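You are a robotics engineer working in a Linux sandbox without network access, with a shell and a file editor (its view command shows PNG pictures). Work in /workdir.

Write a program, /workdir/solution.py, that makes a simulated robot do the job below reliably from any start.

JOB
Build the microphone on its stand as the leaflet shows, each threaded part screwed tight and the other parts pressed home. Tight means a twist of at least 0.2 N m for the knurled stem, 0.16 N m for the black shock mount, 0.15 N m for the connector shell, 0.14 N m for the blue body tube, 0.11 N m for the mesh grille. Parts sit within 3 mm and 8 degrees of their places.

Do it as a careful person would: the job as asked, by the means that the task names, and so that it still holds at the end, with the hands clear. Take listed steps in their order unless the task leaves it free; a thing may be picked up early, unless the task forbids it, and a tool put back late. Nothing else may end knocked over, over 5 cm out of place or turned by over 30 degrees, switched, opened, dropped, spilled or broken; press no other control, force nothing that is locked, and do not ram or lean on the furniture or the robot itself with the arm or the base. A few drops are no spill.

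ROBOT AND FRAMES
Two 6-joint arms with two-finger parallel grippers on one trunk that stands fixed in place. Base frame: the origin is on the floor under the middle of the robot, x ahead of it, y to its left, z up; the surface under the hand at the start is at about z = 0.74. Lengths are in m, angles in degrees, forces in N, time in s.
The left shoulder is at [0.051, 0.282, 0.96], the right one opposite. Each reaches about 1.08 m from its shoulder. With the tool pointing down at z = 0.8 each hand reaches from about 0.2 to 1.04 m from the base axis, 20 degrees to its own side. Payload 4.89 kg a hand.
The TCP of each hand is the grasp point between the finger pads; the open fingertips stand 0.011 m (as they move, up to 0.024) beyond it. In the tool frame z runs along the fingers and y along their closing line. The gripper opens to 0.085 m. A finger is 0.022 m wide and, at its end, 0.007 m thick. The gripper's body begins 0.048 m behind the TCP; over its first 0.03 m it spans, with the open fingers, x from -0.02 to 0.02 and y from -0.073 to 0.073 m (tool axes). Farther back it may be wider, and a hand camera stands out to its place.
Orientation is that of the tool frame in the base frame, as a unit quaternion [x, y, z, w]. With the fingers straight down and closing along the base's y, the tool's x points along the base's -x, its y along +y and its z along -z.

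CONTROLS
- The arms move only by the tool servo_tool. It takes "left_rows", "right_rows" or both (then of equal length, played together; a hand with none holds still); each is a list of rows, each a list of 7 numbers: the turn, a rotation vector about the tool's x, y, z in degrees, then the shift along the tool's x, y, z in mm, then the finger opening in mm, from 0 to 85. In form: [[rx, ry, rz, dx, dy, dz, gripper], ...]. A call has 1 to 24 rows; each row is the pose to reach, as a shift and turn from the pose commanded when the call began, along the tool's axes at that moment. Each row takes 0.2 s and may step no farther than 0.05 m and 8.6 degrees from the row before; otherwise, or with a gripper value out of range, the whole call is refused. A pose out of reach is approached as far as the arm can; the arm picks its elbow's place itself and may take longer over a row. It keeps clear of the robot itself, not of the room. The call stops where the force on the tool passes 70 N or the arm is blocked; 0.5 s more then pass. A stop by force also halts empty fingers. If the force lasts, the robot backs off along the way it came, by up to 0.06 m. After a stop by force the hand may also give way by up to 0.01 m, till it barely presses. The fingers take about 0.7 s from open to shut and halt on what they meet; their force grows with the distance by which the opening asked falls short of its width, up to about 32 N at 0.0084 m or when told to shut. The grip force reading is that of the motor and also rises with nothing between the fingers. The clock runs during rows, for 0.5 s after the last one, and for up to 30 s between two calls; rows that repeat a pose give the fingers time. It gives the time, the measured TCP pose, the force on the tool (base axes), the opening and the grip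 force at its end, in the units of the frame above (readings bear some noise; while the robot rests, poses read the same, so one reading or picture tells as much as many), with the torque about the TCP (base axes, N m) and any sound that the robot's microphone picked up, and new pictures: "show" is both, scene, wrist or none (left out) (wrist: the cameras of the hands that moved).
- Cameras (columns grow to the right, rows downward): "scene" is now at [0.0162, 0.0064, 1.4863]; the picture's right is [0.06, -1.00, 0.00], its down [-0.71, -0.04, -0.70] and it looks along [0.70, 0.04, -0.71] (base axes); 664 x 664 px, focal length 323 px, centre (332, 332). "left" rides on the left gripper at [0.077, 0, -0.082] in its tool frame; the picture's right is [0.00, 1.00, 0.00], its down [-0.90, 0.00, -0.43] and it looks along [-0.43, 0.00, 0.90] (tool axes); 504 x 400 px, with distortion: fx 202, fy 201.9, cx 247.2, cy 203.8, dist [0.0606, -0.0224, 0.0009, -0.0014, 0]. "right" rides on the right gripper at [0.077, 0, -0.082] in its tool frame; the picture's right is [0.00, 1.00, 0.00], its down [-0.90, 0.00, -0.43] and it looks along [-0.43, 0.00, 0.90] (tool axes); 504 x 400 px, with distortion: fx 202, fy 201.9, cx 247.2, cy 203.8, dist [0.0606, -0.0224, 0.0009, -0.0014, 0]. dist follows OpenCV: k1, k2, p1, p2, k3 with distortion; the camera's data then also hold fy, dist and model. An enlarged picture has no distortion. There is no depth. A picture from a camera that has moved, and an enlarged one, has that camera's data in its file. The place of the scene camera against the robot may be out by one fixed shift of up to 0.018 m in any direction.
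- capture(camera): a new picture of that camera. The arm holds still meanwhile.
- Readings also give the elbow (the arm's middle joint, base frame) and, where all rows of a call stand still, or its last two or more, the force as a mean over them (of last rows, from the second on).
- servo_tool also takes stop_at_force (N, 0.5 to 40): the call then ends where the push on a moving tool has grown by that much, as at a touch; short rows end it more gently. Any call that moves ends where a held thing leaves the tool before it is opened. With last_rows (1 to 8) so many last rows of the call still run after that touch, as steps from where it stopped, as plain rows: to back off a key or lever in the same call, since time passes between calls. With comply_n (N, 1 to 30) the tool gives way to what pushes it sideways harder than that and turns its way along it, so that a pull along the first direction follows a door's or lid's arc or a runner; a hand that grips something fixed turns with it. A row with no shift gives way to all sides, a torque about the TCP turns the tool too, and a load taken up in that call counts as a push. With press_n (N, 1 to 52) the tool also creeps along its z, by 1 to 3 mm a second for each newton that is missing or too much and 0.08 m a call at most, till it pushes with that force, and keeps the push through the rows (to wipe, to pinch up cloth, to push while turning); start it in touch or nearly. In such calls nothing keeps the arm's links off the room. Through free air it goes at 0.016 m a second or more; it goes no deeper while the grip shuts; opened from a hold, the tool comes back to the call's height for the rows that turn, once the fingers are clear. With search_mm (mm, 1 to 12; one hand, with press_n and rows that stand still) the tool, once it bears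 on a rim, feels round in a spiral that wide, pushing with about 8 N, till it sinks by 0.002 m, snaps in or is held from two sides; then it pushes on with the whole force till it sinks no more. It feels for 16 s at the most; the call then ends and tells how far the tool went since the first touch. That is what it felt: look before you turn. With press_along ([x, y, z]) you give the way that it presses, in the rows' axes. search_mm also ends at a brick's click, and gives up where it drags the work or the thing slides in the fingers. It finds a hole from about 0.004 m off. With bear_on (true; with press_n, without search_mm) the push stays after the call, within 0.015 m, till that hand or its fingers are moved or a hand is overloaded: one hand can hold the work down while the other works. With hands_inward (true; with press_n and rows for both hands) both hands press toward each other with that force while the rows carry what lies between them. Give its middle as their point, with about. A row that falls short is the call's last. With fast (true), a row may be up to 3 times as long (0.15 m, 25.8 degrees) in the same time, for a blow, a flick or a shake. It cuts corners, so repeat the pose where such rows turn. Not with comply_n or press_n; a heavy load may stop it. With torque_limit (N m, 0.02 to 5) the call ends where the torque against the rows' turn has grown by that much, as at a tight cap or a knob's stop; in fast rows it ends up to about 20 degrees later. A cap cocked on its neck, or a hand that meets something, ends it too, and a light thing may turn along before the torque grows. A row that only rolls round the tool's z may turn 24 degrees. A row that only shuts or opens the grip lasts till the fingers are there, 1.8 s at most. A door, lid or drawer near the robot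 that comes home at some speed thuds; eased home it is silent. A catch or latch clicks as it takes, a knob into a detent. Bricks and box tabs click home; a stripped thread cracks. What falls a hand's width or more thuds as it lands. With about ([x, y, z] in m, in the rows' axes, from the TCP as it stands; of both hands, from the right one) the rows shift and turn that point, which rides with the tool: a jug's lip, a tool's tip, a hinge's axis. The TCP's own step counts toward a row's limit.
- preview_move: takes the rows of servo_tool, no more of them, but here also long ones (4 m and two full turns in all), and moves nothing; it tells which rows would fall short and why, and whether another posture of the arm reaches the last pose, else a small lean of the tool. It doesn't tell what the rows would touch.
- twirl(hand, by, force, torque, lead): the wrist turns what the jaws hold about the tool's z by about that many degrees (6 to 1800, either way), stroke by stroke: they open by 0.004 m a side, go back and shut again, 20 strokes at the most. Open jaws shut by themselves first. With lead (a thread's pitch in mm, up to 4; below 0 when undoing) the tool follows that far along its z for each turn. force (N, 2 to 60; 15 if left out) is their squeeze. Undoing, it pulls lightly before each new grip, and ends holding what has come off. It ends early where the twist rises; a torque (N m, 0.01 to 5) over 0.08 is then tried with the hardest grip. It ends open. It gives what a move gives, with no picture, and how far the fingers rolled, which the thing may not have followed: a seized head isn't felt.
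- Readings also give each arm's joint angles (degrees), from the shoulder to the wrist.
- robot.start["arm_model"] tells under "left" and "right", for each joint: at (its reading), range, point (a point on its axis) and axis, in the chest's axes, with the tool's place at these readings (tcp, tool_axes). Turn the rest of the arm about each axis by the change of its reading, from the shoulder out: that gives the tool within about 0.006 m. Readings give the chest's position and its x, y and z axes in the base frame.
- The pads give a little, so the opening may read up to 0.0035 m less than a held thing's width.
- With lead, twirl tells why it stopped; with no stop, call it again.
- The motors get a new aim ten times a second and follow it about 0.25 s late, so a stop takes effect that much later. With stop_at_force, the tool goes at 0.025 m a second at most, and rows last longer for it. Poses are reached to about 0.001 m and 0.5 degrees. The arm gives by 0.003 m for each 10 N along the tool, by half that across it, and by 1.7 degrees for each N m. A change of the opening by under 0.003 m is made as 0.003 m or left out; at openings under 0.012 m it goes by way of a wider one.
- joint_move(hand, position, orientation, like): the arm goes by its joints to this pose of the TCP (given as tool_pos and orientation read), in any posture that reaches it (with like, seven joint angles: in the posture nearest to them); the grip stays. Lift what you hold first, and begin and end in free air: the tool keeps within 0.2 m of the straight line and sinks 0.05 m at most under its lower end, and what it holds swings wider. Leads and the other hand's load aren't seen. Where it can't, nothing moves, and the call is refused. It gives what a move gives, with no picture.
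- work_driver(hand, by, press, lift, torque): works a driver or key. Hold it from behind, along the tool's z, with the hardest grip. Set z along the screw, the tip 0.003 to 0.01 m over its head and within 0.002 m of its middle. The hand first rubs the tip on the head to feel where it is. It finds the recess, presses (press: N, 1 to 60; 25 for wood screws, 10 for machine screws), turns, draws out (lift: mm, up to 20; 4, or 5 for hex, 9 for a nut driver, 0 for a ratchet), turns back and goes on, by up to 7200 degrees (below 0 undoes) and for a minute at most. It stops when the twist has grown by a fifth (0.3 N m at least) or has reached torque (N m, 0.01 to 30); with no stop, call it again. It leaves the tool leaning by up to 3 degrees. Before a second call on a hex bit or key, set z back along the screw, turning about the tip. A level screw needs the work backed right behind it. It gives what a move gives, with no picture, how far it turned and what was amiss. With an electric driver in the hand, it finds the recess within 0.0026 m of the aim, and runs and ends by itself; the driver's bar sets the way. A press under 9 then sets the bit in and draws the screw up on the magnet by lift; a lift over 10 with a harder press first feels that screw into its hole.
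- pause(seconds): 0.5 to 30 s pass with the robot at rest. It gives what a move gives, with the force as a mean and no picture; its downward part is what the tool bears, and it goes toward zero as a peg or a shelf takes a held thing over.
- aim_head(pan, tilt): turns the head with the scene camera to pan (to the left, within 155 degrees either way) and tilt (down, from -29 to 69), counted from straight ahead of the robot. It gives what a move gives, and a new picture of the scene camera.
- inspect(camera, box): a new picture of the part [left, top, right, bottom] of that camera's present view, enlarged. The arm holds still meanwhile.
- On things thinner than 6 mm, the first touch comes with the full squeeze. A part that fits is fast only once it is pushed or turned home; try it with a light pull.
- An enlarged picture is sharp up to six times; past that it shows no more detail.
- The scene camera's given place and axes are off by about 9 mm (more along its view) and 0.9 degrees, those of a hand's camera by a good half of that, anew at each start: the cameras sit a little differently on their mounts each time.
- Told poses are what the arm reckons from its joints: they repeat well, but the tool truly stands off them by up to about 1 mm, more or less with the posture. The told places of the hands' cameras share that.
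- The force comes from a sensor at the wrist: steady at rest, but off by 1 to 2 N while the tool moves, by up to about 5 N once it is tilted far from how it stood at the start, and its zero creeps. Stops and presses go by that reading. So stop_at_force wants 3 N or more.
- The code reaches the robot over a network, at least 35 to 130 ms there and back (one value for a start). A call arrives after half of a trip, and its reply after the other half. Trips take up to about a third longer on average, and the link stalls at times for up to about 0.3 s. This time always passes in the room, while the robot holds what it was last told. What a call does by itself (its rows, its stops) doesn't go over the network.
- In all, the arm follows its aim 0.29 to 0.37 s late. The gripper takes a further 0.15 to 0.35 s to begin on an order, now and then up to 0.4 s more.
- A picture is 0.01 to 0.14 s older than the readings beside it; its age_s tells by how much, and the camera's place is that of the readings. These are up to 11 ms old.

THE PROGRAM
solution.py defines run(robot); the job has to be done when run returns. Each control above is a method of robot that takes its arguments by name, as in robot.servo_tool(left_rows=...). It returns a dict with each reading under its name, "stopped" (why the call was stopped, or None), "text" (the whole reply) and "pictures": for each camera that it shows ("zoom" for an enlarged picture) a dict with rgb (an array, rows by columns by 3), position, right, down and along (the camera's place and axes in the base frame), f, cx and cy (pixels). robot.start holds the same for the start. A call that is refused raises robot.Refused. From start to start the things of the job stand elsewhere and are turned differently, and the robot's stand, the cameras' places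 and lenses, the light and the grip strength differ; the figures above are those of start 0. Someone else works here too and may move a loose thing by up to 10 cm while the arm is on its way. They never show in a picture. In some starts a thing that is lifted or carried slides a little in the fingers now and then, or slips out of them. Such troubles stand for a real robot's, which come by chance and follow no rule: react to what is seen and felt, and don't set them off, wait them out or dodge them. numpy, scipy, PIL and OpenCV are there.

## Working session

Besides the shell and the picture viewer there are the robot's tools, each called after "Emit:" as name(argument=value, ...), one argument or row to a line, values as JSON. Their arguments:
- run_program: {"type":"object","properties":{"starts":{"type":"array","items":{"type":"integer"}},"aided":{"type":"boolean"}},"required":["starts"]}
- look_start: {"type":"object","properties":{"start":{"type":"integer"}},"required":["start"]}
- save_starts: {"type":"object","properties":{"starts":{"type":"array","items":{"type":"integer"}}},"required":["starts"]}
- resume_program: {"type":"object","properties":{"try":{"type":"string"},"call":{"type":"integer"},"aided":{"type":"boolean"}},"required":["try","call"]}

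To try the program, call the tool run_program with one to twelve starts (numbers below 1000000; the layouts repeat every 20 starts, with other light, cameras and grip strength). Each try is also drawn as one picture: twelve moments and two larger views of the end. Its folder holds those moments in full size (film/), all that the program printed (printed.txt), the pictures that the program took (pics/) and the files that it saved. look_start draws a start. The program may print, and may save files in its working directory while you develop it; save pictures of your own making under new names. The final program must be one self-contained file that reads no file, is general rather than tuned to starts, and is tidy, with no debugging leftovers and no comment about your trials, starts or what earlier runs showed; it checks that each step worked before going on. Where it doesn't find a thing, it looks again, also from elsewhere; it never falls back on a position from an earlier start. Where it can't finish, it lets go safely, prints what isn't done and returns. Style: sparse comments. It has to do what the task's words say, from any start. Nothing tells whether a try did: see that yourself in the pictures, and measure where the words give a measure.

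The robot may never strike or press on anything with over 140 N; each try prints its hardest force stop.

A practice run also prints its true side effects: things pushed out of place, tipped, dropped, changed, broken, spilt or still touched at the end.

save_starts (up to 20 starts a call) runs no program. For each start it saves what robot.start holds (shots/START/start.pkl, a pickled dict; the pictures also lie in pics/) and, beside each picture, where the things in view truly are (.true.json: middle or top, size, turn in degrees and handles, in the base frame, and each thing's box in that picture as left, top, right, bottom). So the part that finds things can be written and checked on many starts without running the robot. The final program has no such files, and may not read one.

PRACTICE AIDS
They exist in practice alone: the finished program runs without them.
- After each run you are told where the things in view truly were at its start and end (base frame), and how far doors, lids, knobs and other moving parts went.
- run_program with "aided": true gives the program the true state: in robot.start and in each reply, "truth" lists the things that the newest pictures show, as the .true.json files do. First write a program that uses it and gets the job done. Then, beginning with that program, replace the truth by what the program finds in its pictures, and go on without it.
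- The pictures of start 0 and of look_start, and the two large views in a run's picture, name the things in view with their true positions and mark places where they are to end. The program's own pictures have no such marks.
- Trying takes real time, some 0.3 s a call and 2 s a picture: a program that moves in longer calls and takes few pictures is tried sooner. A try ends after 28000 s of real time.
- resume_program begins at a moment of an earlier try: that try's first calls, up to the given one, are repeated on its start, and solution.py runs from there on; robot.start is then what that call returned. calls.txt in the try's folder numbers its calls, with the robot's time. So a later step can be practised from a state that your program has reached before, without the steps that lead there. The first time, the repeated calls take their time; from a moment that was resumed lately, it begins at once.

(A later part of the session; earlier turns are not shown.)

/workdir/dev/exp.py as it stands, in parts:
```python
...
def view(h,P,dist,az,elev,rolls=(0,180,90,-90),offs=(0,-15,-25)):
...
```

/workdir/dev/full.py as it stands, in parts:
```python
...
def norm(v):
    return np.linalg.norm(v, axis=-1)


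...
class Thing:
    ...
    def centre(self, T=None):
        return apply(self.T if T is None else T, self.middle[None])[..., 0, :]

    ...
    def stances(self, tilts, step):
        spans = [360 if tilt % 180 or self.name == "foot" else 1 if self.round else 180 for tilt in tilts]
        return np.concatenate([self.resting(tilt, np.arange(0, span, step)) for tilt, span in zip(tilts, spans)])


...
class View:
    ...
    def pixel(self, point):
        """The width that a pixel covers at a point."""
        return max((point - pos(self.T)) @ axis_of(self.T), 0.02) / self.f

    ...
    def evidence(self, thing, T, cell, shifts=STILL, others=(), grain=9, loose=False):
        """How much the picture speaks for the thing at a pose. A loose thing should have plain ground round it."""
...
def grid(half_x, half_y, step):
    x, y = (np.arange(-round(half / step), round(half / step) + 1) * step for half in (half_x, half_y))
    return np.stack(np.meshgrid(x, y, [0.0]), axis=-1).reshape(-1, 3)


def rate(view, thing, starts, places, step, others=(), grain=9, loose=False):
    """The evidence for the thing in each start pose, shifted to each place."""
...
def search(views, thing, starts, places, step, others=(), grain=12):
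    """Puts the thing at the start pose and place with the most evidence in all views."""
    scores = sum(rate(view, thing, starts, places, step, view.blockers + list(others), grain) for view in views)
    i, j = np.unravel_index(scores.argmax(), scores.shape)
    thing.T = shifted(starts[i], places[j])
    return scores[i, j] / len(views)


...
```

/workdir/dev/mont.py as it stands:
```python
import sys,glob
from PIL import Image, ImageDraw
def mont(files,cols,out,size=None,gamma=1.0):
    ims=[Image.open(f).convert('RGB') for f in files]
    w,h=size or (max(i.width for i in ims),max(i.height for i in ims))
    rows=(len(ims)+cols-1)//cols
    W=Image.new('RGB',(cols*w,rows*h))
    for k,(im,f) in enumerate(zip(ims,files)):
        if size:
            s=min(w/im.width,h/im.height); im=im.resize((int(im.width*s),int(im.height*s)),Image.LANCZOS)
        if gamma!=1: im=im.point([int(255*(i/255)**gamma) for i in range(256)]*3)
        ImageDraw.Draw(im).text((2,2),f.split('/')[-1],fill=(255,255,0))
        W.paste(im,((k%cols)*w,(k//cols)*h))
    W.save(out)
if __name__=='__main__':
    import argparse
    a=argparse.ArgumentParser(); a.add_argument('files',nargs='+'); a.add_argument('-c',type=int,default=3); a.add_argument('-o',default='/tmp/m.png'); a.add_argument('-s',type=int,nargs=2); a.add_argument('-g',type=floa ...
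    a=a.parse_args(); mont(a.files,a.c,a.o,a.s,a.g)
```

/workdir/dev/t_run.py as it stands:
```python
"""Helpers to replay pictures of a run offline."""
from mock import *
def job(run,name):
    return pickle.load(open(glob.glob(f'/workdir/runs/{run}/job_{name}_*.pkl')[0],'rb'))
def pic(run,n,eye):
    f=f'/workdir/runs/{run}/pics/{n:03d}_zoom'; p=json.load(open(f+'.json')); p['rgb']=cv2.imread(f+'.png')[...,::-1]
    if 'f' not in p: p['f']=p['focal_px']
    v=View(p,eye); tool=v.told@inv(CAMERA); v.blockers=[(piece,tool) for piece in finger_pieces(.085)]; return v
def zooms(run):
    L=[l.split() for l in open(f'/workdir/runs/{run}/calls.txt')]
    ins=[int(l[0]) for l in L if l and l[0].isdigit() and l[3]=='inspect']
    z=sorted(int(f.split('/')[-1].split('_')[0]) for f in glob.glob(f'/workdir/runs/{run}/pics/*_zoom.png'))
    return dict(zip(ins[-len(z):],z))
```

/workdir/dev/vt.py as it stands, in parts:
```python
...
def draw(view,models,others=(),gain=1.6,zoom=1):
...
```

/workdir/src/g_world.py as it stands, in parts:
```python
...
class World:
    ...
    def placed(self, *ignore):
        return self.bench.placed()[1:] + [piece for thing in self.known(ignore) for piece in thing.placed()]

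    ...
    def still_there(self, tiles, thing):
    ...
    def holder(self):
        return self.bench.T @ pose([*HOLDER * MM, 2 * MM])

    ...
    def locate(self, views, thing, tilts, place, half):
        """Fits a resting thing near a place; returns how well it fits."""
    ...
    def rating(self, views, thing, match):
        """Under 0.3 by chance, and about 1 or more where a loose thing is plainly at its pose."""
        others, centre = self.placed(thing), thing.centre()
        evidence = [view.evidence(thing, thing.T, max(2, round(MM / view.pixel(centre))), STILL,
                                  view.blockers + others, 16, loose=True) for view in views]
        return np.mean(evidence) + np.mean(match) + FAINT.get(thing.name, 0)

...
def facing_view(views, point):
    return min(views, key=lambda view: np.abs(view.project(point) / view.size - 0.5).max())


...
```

```bash
cd /workdir/runs; for s in 6 7 8 9; do echo == $s; sed -n '/===== pop/,$p' 058_start$s/log.txt | cut -c1-190 | grep -v -E "^ *[0-9]+ +[0-9]+    [a-z]" | head -48; done
```

```text
== 6
1026  2285 ===== pop screen cpu 136
1033  2299 stack right m[0.68 0.66] err [-1.42 -0.37] yaw -0.4
1033  2299 foot right err [-1.42 -0.37] yaw -0.4
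1041  2318 stack right m[0.6  0.45] err [-1.26 -0.32] yaw -0.5
1049  2335 upright pop screen m[0.57 0.55] err [-1.29  0.31 -0.11] tilt 0/0 yaw -0.3 over seat [305.31 -20.99]
1057  2349 took pop screen w11.6 f 37.7 marks 1098 err [-1.07 -0.69 -0.1 ] tilt 1/0 yaw -0.2
1061  2357   hover m[0.63] [-0.07 -0.59  0.  ]
1063  2358   hold 0.79/0.79 err [-1.01 -1.02 -0.52] tilt 0/1 yaw -0.3
1067  2361   blade [-3.44  0.84 -0.  ] err [-1.77  2.44 -0.52] tilt 0/1 yaw -0.3
1076  2374   hop [-0.02 -0.08  0.41] S [-1.2  0.7  0.2]
1078  2379   hop [0.8  0.61 0.51] S [-1.2  1.  -0.1]
1080  2386   hop [-0.42 -0.08 -5.19]  [-1.5  1.1 -0.4]
1082  2387   hold 0.60/0.62 err [-1.54  2.54  0.38] tilt 0/1 yaw 0.2
1084  2393  . servo {'press_n': 20} ['heard: snap']  z275.0 F [-3.4, 2.8, 18.9] tz 0.04 j6 -66.3 w11.6
1095  2413 upright pop screen m[0.84 0.83] err [-1.25  0.3   0.68] tilt 0/0 yaw -0.0 over seat [ 0.04 -0.19]
1096  2418 end cpu 142
== 7
1089  2338 ===== pop screen cpu 168
1096  2351 stack right m[0.63 0.68] err [ 0.08 -0.13] yaw -1.0
1096  2351 foot right err [ 0.08 -0.13] yaw -1.0
1103  2368 stack right m[0.31 0.41] err [-0.17  0.11] yaw -1.0
1110  2383 upright pop screen m[0.73 0.86] err [0.04 0.09 1.22] tilt 0/0 yaw -0.2 over seat [315.61 -19.66]
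1118  2394 took pop screen w11.8 f 28.4 marks 435 err [0.33 0.11 1.22] tilt 0/0 yaw -0.2
1123  2406   hover m[0.54] [-0.7   0.29 -0.  ]
1125  2407   hold 0.67/0.67 err [0.82 0.01 1.22] tilt 0/0 yaw 0.0
1129  2409   blade [ 0.28  0.07 -0.  ] err [0.53 0.22 1.22] tilt 0/0 yaw 0.0
1138  2421   hop [0.89 0.08 1.85] S [-0.9  0.1 -0.1]
1140  2422   hold 0.76/0.78 err [1.02 0.7  1.42] tilt 0/1 yaw 0.0
1142  2427   hop [-0.7   0.23  1.75] S [-1.  -0.3 -0.4]
1144  2428   hold 0.73/0.73 err [0.57 0.78 1.32] tilt 0/1 yaw 0.0
1146  2432   hop [ 0.1  -0.07  1.65] S [-1.3 -0.2 -0.3]
1148  2433   hold 0.77/0.79 err [0.47 0.58 1.22] tilt 0/1 yaw 0.0
1151  2442   hop [ 0.    0.93 -5.15]  [-1.3 -0.3 -1.2]
1153  2443   hold 0.73/0.74 err [0.27 0.48 1.42] tilt 0/1 yaw 0.0
1156  2450  . servo {'press_n': 20} ['heard: snap']  z275.7 F [-4.1, -2.7, 18.4] tz -0.01 j6 62.2 w11.5
1167  2470 upright pop screen m[0.86 0.7 ] err [0.29 0.6  0.71] tilt 0/0 yaw -0.3 over seat [ 0.18 -0.16]
1169  2476 end cpu 174
== 8
1116  2407 ===== pop screen cpu 251
1123  2420 stack right m[0.68 0.69] err [-0.35 -0.18] yaw 0.3
1123  2420 foot right err [-0.35 -0.18] yaw 0.3
1130  2436 stack right m[0.6  0.45] err [-0.25 -0.16] yaw 0.2
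1138  2453 upright pop screen m[0.75 0.74] err [-0.05  0.69  0.79] tilt 1/0 yaw -0.1 over seat [307.14 -20.08]
1146  2464 took pop screen w11.6 f 43.6 marks 483 err [0.95 0.79 0.79] tilt 1/0 yaw 0.2
1150  2470   hover m[0.61] [ 0.08 -0.05 -0.  ]
1152  2472   hold 0.69/0.69 err [0.29 0.11 0.38] tilt 0/0 yaw 0.4
1156  2474   blade [-0.92 -2.14 -0.  ] err [-2.03 -0.13  0.38] tilt 0/0 yaw 0.4
1165  2486   hop [0.8  0.67 1.21] S [-0.6  0.1  1.7]
1167  2487   SLID 0.34/0.45 [ 4.93  0.   -0.08] 2.4636401416996203 err [-0.15  4.59  0.88] tilt 2/0 yaw -0.1
1169  2491   hop [-0.03 -0.24  1.12] S [-1.   0.   1.6]
1171  2495   hop [0.48 0.66 1.22] S [-0.9  0.9  1.8]
1173  2496   hold 0.41/0.45 err [-0.04  4.25  0.8 ] tilt 0/3 yaw -0.1
1175  2501   hop [0.18 0.45 1.12] S [-0.7  0.1  0.2]
1177  2504   hop [-0.63 -0.64  1.12] S [-0.7  0.6  1.5]
1179  2509   hop [-0.63  0.16  1.12] S [-0.7  0.3  1.3]
1181  2513   hop [-0.13 -0.94  1.12] S [-0.5  0.1  1.3]
1183  2517   hop [-0.03 -1.14  1.02] S [-1.   0.3  1.6]
1185  2521   hop [ 0.07 -0.24  1.02] S [-0.8  0.7  1.6]
1187  2525   hop [ 0.17 -0.54  1.22] S [-1.   0.2  1. ]
1189  2526   hold 0.41/0.42 err [0.06 4.45 0.8 ] tilt 0/3 yaw -0.1
1191  2530   hop [ 0.47 -0.34  1.02] S [-1.4  0.6  1.3]
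1193  2534   hop [-0.53  0.06  1.32] S [-0.7  0.2  0.7]
1195  2535   hold 0.39/0.40 err [-0.64  5.05  0.9 ] tilt 0/3 yaw -0.1
1197  2540   hop [-0.53 -0.24  1.22] S [-0.9  0.4  1.6]
1199  2541   hold 0.42/0.45 err [0.36 4.75 0.8 ] tilt 0/3 yaw -0.1
1201  2545   hop [-0.32  0.36  1.12] S [-0.5  0.7  1.2]
1203  2549   hop [ 0.17 -0.74  1.12] S [-1.1  0.5  1.6]
1205  2553   hop [ 0.37 -0.64  1.02] S [-1.   0.1  1.2]
1207  2557   hop [ 0.78 -0.14  1.02] S [-0.9  1.   0.7]
1209  2561   hop [-0.33  0.76  1.12] S [-0.6  0.6  1.4]
1211  2566   hop [-1.23 -0.24  1.02] S [-1.4 -0.1  1.3]
1213  2570   hop [-1.23 -0.04  1.12] S [-0.4  0.4  1.4]
1215  2573   hop [-0.13  0.76  1.12] S [-1.1  0.8  0.9]
1217  2578   hop [-1.13  0.26  1.12] S [-0.8  0.4  1.1]
1219  2581   hop [ 0.47 -1.64  1.22] S [-0.5  0.7  1.2]
1221  2582   hold 0.41/0.48 err [0.36 4.35 0.8 ] tilt 0/3 yaw -0.1
1223  2587   hop [ 0.37 -1.64  1.22] S [-1.2  0.2  1.1]
1225  2588   SLID 0.37/0.49 [ 0.45  0.   10.79] 0.0 err [  0.38   4.51 -10.31] tilt 0/3 yaw -0.1
1227  2594   hop [ 0.37 -1.84 -4.48]  [-0.8  1.2  0.4]
1229  2595   hold 0.39/0.51 err [ 0.25  5.15 -9.9 ] tilt 0/3 yaw -0.1
1232  2602  . servo {'press_n': 20}   z289.5 F [-2.2, 1.0, 19.7] tz 0.04 j6 123.4 w11.6
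1234  2606  . servo {'press_n': 28}   z289.5 F [-1.8, 1.1, 27.0] tz 0.03 j6 123.6 w11.6
1245  2624 !! in sight_upright the pop screen is not where it was ['sight_upright', 'lose']
1253  2627   find pop screen 6 0.31 err [ 3.75 79.47 55.15] tilt 38/90 yaw 36.6
1256  2662   find pop screen 6 0.31 err [ 100.81 -204.53  -38.  ] tilt 90/90 yaw -27.3
1263  2733   find pop screen 1 0.40 err [-2.16 -0.39 23.76] tilt 58/90 yaw -87.5
== 9
1098  2555 ===== pop screen cpu 644
1106  2576 stack left m[0.66 0.67] err [-0.37 -0.39] yaw -0.3
1106  2576 foot left err [-0.37 -0.39] yaw -0.3
1113  2593 stack left m[0.69 0.46] err [-0.19 -0.74] yaw -0.6
1120  2607 !! in sight the pop screen is not where it was ['sight', 'lose']
1128  2618   find pop screen 6 0.67 err [-2.46 -0.8  -1.  ] tilt 90/90 yaw -2.3
1128  2618   find pop screen 6 0.72 err [ 28.95 174.64  92.15] tilt 38/90 yaw 77.1
1128  2618 surveyed; missing []
1135  2664 stack left m[0.66 0.66] err [-0.33 -0.19] yaw -0.3
1135  2664 foot left err [-0.33 -0.19] yaw -0.3
1142  2681 stack left m[0.7  0.49] err [-0.27 -0.55] yaw -0.5
1149  2695 !! in sight the pop screen is not where it was ['sight', 'lose']
1149  2695 GUARD
1149  2695 end cpu 714
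```

```bash
cd /workdir/runs; for s in 7 9; do echo == $s; sed '/===== pop/,$d' 058_start$s/log.txt | grep -B9 -A9 '!!' | grep -v yaws | cut -c1-170; done
```

```text
== 7
  76   182 sight left damper m[0.82 0.53] [-0.37  1.11] err [-0.59 -0.71 -0.4 ] tilt 0/0
  84   192 took damper w38.9 f 26.0 marks 543 err [-0.57 -0.15 -0.2 ] tilt 0/0
  88   200   hover m[0.72] [0.27 0.29 0.  ]
  90   201   SLID 0.36/0.37 [ 0.   0.  -0.4] 0.0 err [-0.74 -0.71  0.3 ] tilt 0/0
  98   214   hop [ 0.02 -0.07 -4.  ]  [ 0.  -0.2 -0.6]
 100   215   hold 0.49/0.49 err [-0.14 -0.43  0.6 ] tilt 0/0
 102   222  . servo {'press_n': 14}   z44.2 F [-2.5, 1.9, 13.7] tz 0.0 j6 61.7 w42.2
 113   240 upright damper m[0.54 0.59] err [0.4  0.51 0.74] tilt 0/0 over seat [0.55 0.14]
 113   240 ===== stem cpu 50
 120   255 !! in sight the stem is not where it was ['sight', 'lose']
 129   264   find stem 6 0.37 err [  8.05 119.46 -12.  ] tilt 90/90
 132   276   find stem 1 0.76 err [-0.29 -0.6  -0.  ] tilt 90/90
 132   276    tube err [ 1.11 -4.13 -0.1 ] tilt 90/90
 132   276 surveyed; missing []
 139   291 sight left stem m[0.49 0.45] [0.4 0.4] err [-0.36 -0.14  0.  ] tilt 90/90
 139   291 shift stem left cost 4.3 lean 0->0 tilt 90 w26 to [0.37 0.03]
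 148   313 took stem w25.2 f 26.6 marks 549 err [-0.18  0.11  0.2 ] tilt 90/90
 152   319   SLID 0.55/0.57 [-0.   0.  -0.4] 0.0 err [ 0.2  0.4 -0. ] tilt 90/90
 166   342 sight left stem m[0.51 0.41] [0.45 0.45] err [0.02 0.49 0.  ] tilt 90/90
--
 494  1118 took transformer w33.3 f 26.2 marks 564 err [-0.6   0.52 -0.65] tilt 0/0 yaw -0.8
 498  1127   hover m[0.57] [ 0.11  0.15 -0.  ]
 500  1128   hold 0.36/0.36 err [-0.98 -0.1   0.05] tilt 0/0 yaw -0.5
 508  1139   hop [ 0.64 -0.21  0.3 ] S [ 0.1 -0.8  1.5]
 509  1141  . servo {'press_n': 20.0}   z139.6 F [-1.3, -0.8, 14.4] tz -0.04 j6 24.2 w33.3
 512  1144   hold 0.44/0.51 err [-1.26  0.11 -1.35] tilt 0/8 yaw 0.5
 515  1150  . servo {'press_n': 26}   z136.0 F [-3.4, 4.9, 24.8] tz 0.01 j6 24.3 w33.3
 517  1155  . servo {'press_n': 34}   z131.1 F [-2.6, 5.6, 31.9] tz 0.01 j6 24.3 w33.3
 528  1173 upright transformer m[0.53 0.54] err [0.17 0.07 1.15] tilt 7/7 yaw 0.2 over seat [0.36 2.7 ]
 528  1173 !! in build_in it sits 0.4 mm beside and 2.7 mm above its place ['build_in', 'verify']
 537  1181    tube err [ 1.11 -4.13 -0.1 ] tilt 90/90
 537  1181 surveyed; missing []
 544  1197 stack right m[0.59 0.59] err [-0.17 -0.3 ] yaw -1.0
 544  1197 foot right err [-0.17 -0.3 ] yaw -1.0
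 551  1210 stack right m[0.53 0.61] err [ 0.2  -0.22] yaw -0.9
 558  1221 upright transformer m[0.55 0.47] err [0.31 0.29 0.74] tilt 7/7 yaw -2.5 over seat [0.29 2.28]
 566  1231 took transformer w33.7 f 25.2 marks 582 err [0.33 0.11 0.84] tilt 7/6 yaw -2.5
 569  1237  . servo {'press_n': 26} ['heard: snap']  z132.0 F [-6.6, -3.1, 26.5] tz -0.06 j6 -154.3 w33.7
 580  1255 upright transformer m[0.59 0.58] err [ 0.07 -0.4   0.52] tilt 0/0 yaw -0.6 over seat [ 0.22 -0.03]
== 9
  33    65 calibrated left [ 1.38  2.64 -2.88] [-0.09 -0.9   0.16] m[0.68 0.73 0.67 0.61 0.73 0.88] err [-0.17 -0.19] yaw -0.1 mat [ 80.24 102.85 119.07]
  57   117 calibrated right [ 1.38  0.59 -3.74] [-0.17 -0.5   1.24] m[0.84 0.81 0.65 0.59 0.83 0.84] err [ 0.49 -0.12] yaw -0.3 mat [ 97.73 124.68 145.61]
  57   117   find deck 6 0.89 err [ 0.21 -0.27 -0.5 ] tilt 0/0
  57   117   find stem 6 0.41 err [ -28.18 -712.22  -12.  ] tilt 90/90
  69   186   find stem 1 0.65 err [ -12.06 -707.03    0.  ] tilt 90/90
  69   186    stem err [ -12.06 -707.03    0.  ] tilt 90/90
  69   186 surveyed; missing []
  69   186 ===== damper cpu 76
  76   208 !! in sight the stem is not where it was ['sight', 'lose']
  84   213   find stem 6 0.37 err [ -28.32 -716.53  -12.  ] tilt 90/90
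  84   213   find pop screen 6 0.67 err [-15.77 296.72 -26.85] tilt 38/0 yaw 10.8
  91   286   find pop screen 6 0.41 err [-73.64 458.3  -26.85] tilt 38/0 yaw 15.1
  99   361   find stem 6 0.31 err [-26.5  191.31 -12.  ] tilt 90/90
 107   436    pop screen lost
 107   436    stem lost
 107   436 surveyed; missing ['pop screen', 'stem']
 115   483 stack left m[0.66 0.65] err [-0.16 -0.32] yaw -0.3
 122   496 sight left damper m[0.9  0.83] [-0.19  1.88] err [-0.3  0.  -0.4] tilt 0/0
--
 134   514   hover m[0.8] [ 0.17  0.26 -0.  ]
 136   516   hold 0.58/0.58 err [ 0.5   0.25 -0.  ] tilt 0/0
 144   527   hop [-0.25  0.6  -0.7 ] S [ 0.3  0.1 -0.6]
 145   529  . servo {'press_n': 8.0}   z43.7 F [-0.5, -0.6, 2.3] tz 0.01 j6 -11.1 w40.8
 148   532   SLID 0.52/0.54 [-0.   0.  -0.4] 0.0 err [ 0.6   0.07 -0.1 ] tilt 0/0
 150   536  . servo {'press_n': 14}   z43.7 F [-3.0, 1.0, 12.2] tz 0.0 j6 -11.1 w40.8
 161   554 upright damper m[0.74 0.78] err [ 0.22 -0.19  0.49] tilt 0/0 over seat [ 0.64 -0.11]
 161   554 ===== stem cpu 499
 168   568 stack left m[0.68 0.66] err [-0.24 -0.17] yaw -0.2
 175   579 !! in sight_upright the stem is not where it was ['sight_upright', 'lose']
 183   583   find stem 6 0.43 err [ -28.42 -718.9   -12.  ] tilt 90/90
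 183   583   find pop screen 6 0.83 err [-15.79 292.72 -26.85] tilt 38/0 yaw 0.0
 186   618   find stem 6 0.32 err [-26.49 188.95 -12.  ] tilt 90/90
 190   633   find stem 1 1.01 err [-15.61 -21.06   0.  ] tilt 90/90
 190   633    pop screen err [-15.79 292.72 -26.85] tilt 38/0 yaw 0.0
 190   633    tube err [ 2.17 -3.84 -0.1 ] tilt 90/90
 190   633    grille err [-2.97 -2.97  0.25] tilt 90/90
 190   633    stem err [-15.61 -21.06   0.  ] tilt 90/90
 190   633 surveyed; missing []
--
 838  2024   SLID 0.33/0.35 [-0.3   0.   -0.26] 0.0 err [ 0.58 -0.39  1.21] tilt 0/1 yaw 0.6
 853  2053 stack right m[0.66 0.69] err [ 0.14 -0.1 ] yaw -0.6
 853  2053 foot right err [ 0.14 -0.1 ] yaw -0.0
 860  2066 stack right m[0.75 0.68] err [ 0.12 -0.19] yaw -2.4
 867  2079 sight right capsule m[0.61 0.71] [1.21 1.35] err [ 0.45 -0.61 -0.  ] tilt 0/0 yaw -0.7
 875  2092 took capsule w9.2 f 32.8 marks 216 err [ 0.38 -0.39  0.  ] tilt 0/0 yaw -0.5
 879  2101   hover m[0.71] [ 0.01 -0.14 -0.  ]
 881  2102   SLID 0.39/0.45 [ 0.02  0.   -4.  ] 0.0 err [0.53 0.56 7.5 ] tilt 0/1 yaw -0.1
 889  2110   hold 0.84/0.84 err [0.45 0.28 7.8 ] tilt 0/1 yaw -0.4
 889  2110 !! in build_in the part met something above its place ['build_in', 'mate']
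 893  2120   hold 0.61/0.63 err [0.46 0.18 7.8 ] tilt 0/1 yaw -0.1
 907  2133    pop screen err [ 29.21 174.72  92.15] tilt 38/90 yaw 76.0
 907  2133 surveyed; missing []
 914  2150 stack left m[0.65 0.63] err [-0.28 -0.34] yaw -0.9
 914  2150 foot left err [-0.28 -0.34] yaw -0.4
 921  2162 stack left m[0.65 0.71] err [-0.26 -0.29] yaw -0.4
 928  2175 sight left capsule m[0.61 0.62] [1.   1.16] err [-0.25  0.18 -0.  ] tilt 0/0 yaw 1.3
 936  2188 took capsule w9.2 f 32.6 marks 228 err [-0.23 -0.9  -0.1 ] tilt 1/0 yaw -0.5
 940  2195   hover m[0.69] [ 0.04 -0.18 -0.  ]
```

```bash
cd /workdir/dev; python - <<'EOF'
from t_run import *
for r in ('058_start9','058_start7'):
    z=zooms(r); print({k:v for k,v in z.items() if k<200})
EOF
cd ../runs/058_start9; ls pics | head -30 | tr '\n' ' '; cat ../../dev/tiles.py ../../dev/t_find.py ../../dev/why.py | head -120
```

```text
{5: 6, 6: 7, 7: 8, 8: 9, 9: 10, 10: 11, 13: 15, 17: 21, 20: 25, 24: 30, 27: 33, 31: 39, 33: 41, 37: 47, 41: 52, 44: 56, 48: 62, 51: 65, 55: 70, 57: 73, 60: 77, 63: 81, 66: 85, 69: 89, 72: 93, 76: 97, 79: 101, 80: 102, 81: 103, 82: 104, 83: 105, 84: 106, 87: 110, 91: 115, 95: 120, 99: 125, 103: 130, 107: 135, 111: 140, 115: 144, 118: 147, 122: 152, 130: 160, 134: 164, 136: 166, 148: 179, 157: 188, 161: 193, 164: 196, 168: 200, 171: 203, 175: 208, 178: 211, 179: 212, 180: 213, 181: 214, 182: 215, 183: 216, 186: 220, 190: 224, 193: 227, 197: 232}
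{5: 6, 6: 7, 7: 8, 8: 9, 9: 10, 10: 11, 13: 15, 17: 21, 20: 25, 24: 30, 27: 33, 31: 39, 33: 41, 37: 46, 41: 52, 44: 55, 49: 62, 52: 65, 56: 70, 58: 73, 61: 77, 65: 82, 69: 87, 72: 90, 76: 95, 84: 104, 88: 109, 90: 111, 100: 122, 109: 132, 113: 137, 117: 141, 120: 145, 124: 149, 125: 150, 126: 151, 127: 152, 128: 153, 129: 154, 132: 157, 135: 161, 139: 165, 148: 175, 152: 179, 162: 190, 166: 195, 174: 204, 179: 209, 189: 220, 193: 224, 196: 228}
000_left.json 000_left.png 000_right.json 000_right.png 000_scene.json 000_scene.png 004_scene.json 004_scene.png 005_scene.json 005_scene.png 006_zoom.json 006_zoom.png 007_zoom.json 007_zoom.png 008_zoom.json 008_zoom.png 009_zoom.json 009_zoom.png 010_zoom.json 010_zoom.png 011_zoom.json 011_zoom.png 015_zoom.json 015_zoom.png 021_zoom.json 021_zoom.png 025_zoom.json 025_zoom.png 030_zoom.json 030_zoom.png import sys,os; sys.path.insert(0,'/workdir/dev')
from exp import *
def run(robot):
    W,L,R=setup(robot); out=[]
    for h in (L,R): h.line(shifted(h.aim,EZ*.05)); h.line(pose([.38,.36*h.side,1.3],DOWN),.04)
    def keep(r,tag):
        p=dict(r['pictures']['zoom' if 'zoom' in r['pictures'] else 'scene']); p['png']=cv2.imencode('.png',p.pop('rgb'))[1]
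        out.append(dict(p,tag=tag,cam='scene',truth=truth(r))); W.t.update(truth(r))
    r=robot.capture(camera='scene'); keep(r,'full'); p=r['pictures']['scene']
    C=pose(p['position'],np.array([p['right'],p['down'],p['along']]).T); b=W.t['board']
    B=pose([*b['centre'][:2],.752],turn(EZ,b['yaw']))
    for x in (-.3,0,.3):
        for y in (-.17,.1):
            q=apply(inv(C)@B,np.array([[x+i*.2,y+j*.17,z] for i in (-1,1) for j in (-1,1) for z in (0,.05)])); uv=q[:,:2]/q[:,2:]*p['f']+[p['cx'],p['cy']]
            c=(uv.min(0)+uv.max(0))/2; w=max(55,np.ptp(uv,axis=0).max()/2)
            keep(robot.inspect(camera='scene',box=np.clip([*(c-w),*(c+w)],0,664).astype(int).tolist()),'tile')
    pickle.dump((out,W.t),open(f"/workdir/data/{os.getcwd().split('start')[-1]}.pkl",'wb'))
from t_crop import *
ORDER=("damper","tube","transformer","deck","shell","circuit board","capsule","mount","grille","stem")
def find(views,th,tilts,places,known,step=.004,count=8,solids=()):
    starts=th.stances(tilts,12); lift=th.centre(starts).mean(0)
    for so in solids: places=places[so.distance(places+lift)>.7*np.ptp(th.hull,axis=0).min()/2]
    own=np.abs([v.project(places)/v.size-.5 for v in views]).max(-1).argmin(0)
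    S=np.full((len(starts),len(places)),-1,np.float32)
    for k,v in enumerate(views):
        ok=np.flatnonzero(own==k); ok=ok[np.isinf(first_hit(v.blockers+known,pos(v.T),places[ok]+lift-pos(v.T))[0])]
        S[:,ok]=rate(v,th,starts,places[ok],step)
    best=S.max(0); out=[]
    for _ in range(count):
        j=best.argmax(); c=best[j]; best[norm(places-places[j])<.012]=-1; v=views[own[j]]
        search([v],th,th.stances(tilts,6),places[j]+grid(.006,.006,.002),.002,known)
        for span in (.003,.0015): m=fit([v],th,[3,3,1e-3,1e-3,1e-3,5],span,known)[0]
        e=v.evidence(th,th.T,2,others=known,grain=16)[0]
        out.append((e+m,e,m,c,th.T))
    return sorted(out,key=lambda o:-o[0])
for s in map(int,sys.argv[1:]):
    V,T,b,f,pop=cached(s); t0=time.time()
    places=apply(b.T,grid(.42,.285,.004)); known=f.placed()+pop.placed()+b.placed()[1:]; line=[]; sol=[so.at(x.T) for x in (f,pop) for so in x.solids]
    for n in ORDER:
        th=Thing(n); out=find(V[1:],th,STANCES[n][:1],places,known,count=8 if n in('grille','stem') else 4,solids=sol)
        D=[norm((th.centre(o[4])-T[n]['centre'])[:2])/MM if T[n] else 999 for o in out]
        false=max([o[0] for o,d in zip(out,D) if d>30],default=0)
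        line.append('%s %s%.2f+%.2f/%.2f'%(n[:4],'' if D[0]<5 else '!!%d '%D[0],out[0][1],out[0][2],false))
        if out[0][0]>1. and out[0][1]>.3: th.T=out[0][4]; known+=th.placed(); sol+=[so.at(th.T) for so in th.solids]
    print(s,' | '.join(line),'%.0fs'%(time.time()-t0))
from dry import *
import dry; dry.out=[]
def why(h,T,opening,ignore):
    W=h.world; q,slack=h.chain.inverse(T); r={'slack':slack*.01,'corner':W.height(apply(T,finger_corners(opening)),.7*MM).min()}
    named={'trunk':TRUNK,'room':[s.at(W.bench.T) for s in SURROUNDINGS],'leaflet':[W.bench.solids[1].at(W.bench.T)],'pegs':[s.at(W.bench.T) for s in W.bench.solids[2:]],**{t.name:[s.at(t.T) for s in t.solids] for t in W.known(ignore)}}
    for nm,b,m in (('hand',hand_balls(opening),.003),('arm',None,.012),('fing',finger_balls(opening),0)):
        c,rad=h.chain.balls(q) if b is None else (apply(T,b[:,:3]),b[:,3]); rad=rad+m
        r[nm+'-ground']=W.height(c,rad).min()
        for k,S in named.items(): r[nm+'-'+k]=min((s.distance(c)-rad-SKIN).min() for s in S)
        r[nm+'-other']=min((norm(c-b[:3])-rad-b[3]-.01).min() for b in h.other.parked)
    return {k:int(v/MM) for k,v in r.items() if v<0},q.astype(int)
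```

```bash
cd /workdir/runs/058_start9/pics; python ../../../dev/mont.py 10[1-6]_zoom.png -c 3 -s 600 600 -o /tmp/a.png;  python ../../../dev/mont.py 077_zoom.png 081_zoom.png 085_zoom.png 089_zoom.png 093_zoom.png 097_zoom.png 110_zoom.png 115_zoom.png 120_zoom.png 125_zoom.png 130_zoom.png 135_zoom.png -c 4 -s 420 330 -o /tmp/b.png
```

```text
(no output)
```

View /tmp/a.png

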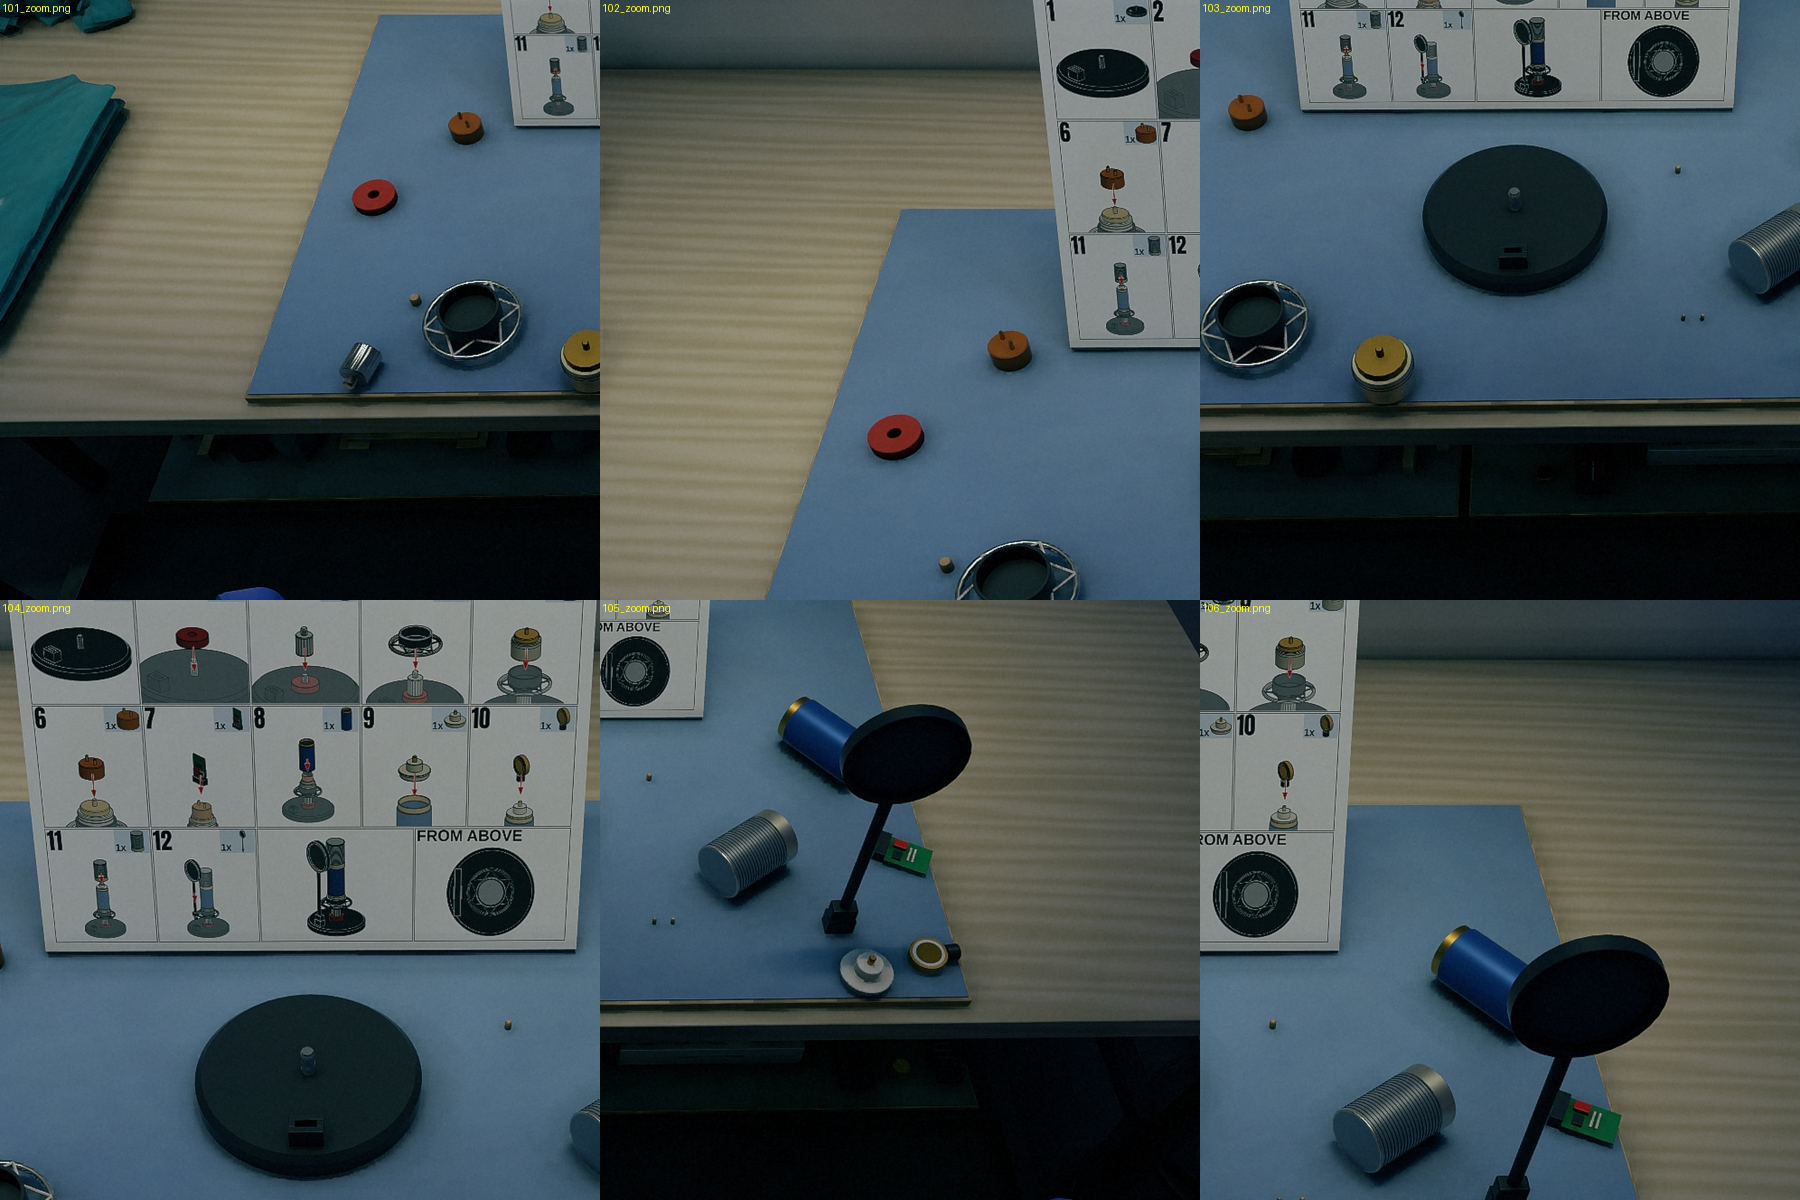

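View /tmp/b.png

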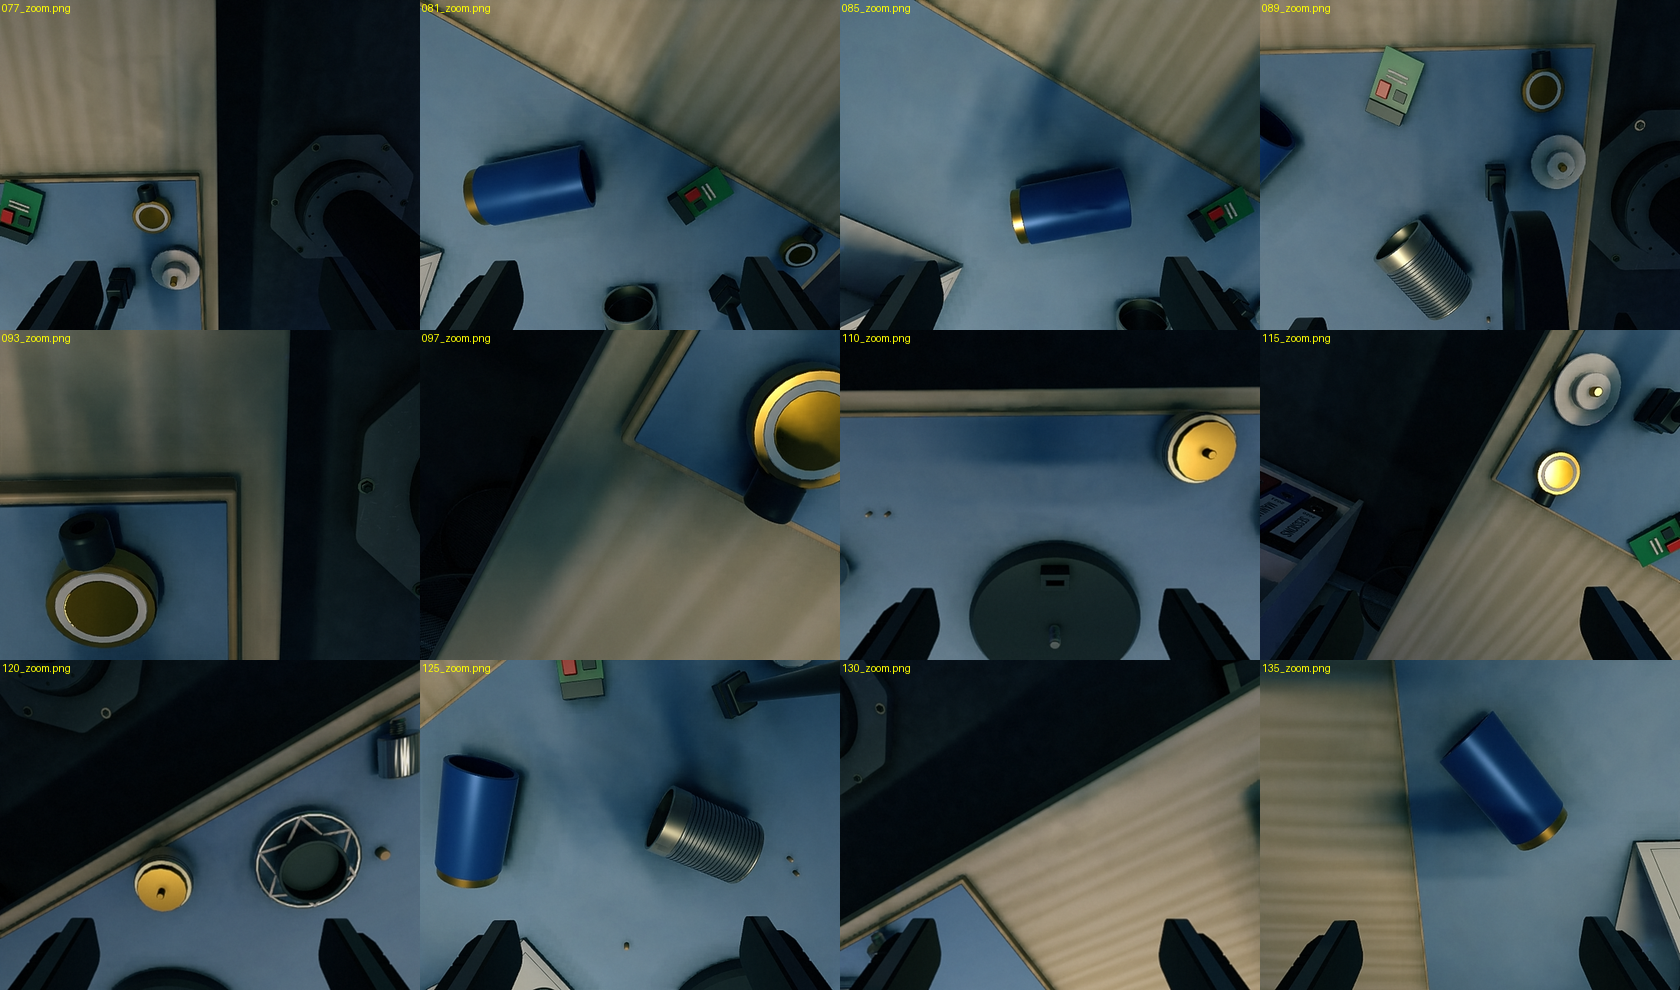

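```bash
cd /workdir/dev; cat > t_9.py <<'EOF'
from t_run import *
def tile(run,n,eye):
    v=pic(run,n,eye); v.blockers=[]; return v
if __name__=='__main__':
  run='058_start9'; j=job(run,'damper'); W=j.world
  for base in (6,101):
    tiles=[tile(run,n,W.scene) for n in range(base,base+6)]
    st=W.things['stem']; st.T=None; p=np.array([.453,.341,BOARD]); v=facing_view(tiles,p)
    places=W.places(); places=places[norm(places-p)<.05]
    starts=st.stances((90,),12); sc=rate(v,st,starts,places,STEP,loose=True).max(0); k=sc.argmax(); print('coarse',sc[k],(places[k]-p)/MM)
    r=W.locate([v],st,(90,),p,.006); print('stem rating',r,(st.centre()-p)/MM,'match',fit([v],st,[FIXED]*6,MM),'plain',v.evidence(st,st.T,2,STILL,[],16),'loose',v.evidence(st,st.T,2,STILL,[],16,True),v.pixel(p)/MM)
    a=draw(v,[st]); st.T=None
    pop=W.things[POP]; print('pop',pop.T is None,W.still_there(tiles,pop) if pop.T is not None else '')
    pop.T=W.holder(); view,others=facing_view(tiles,pop.centre()),W.placed(pop); print([view is t for t in tiles])
    search([view], pop, pop.T[None], grid(0.016, 0.016, 2 * MM), 2 * MM, others); m=fit([view], pop, FLAT, 4 * MM, others)
    print('holder',(pos(pop.T)-pos(W.holder()))/MM,m,W.rating([view],pop,m),'plain',view.evidence(pop,pop.T,2,STILL,others,16))
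    b=draw(view,[pop])
  cv2.imwrite('/tmp/a.png',np.hstack([a,b])[...,::-1])
EOF
python t_9.py
```

```text
coarse -0.111438625 [ 2.08  -0.239  0.   ]
stem rating 0.7793178492104571 [ 0.737  1.105 13.   ] match [0.634] plain [0.61] loose [-0.055] 0.7998454617468044
pop False True
[False, False, False, False, True, False]
holder [ 0.35  -0.755 -0.   ] [0.597] 0.3060983367031045 plain [0.408]
coarse -0.03500516 [-33.833  31.858 -12.   ]
stem rating 0.7739796128151679 [ 0.529  1.2   13.   ] match [0.6] plain [0.603] loose [-0.026] 0.7949547490455807
pop False False
[False, False, False, False, True, False]
holder [ 0.291 -0.708  0.   ] [0.597] 0.2550174593259782 plain [0.396]
```

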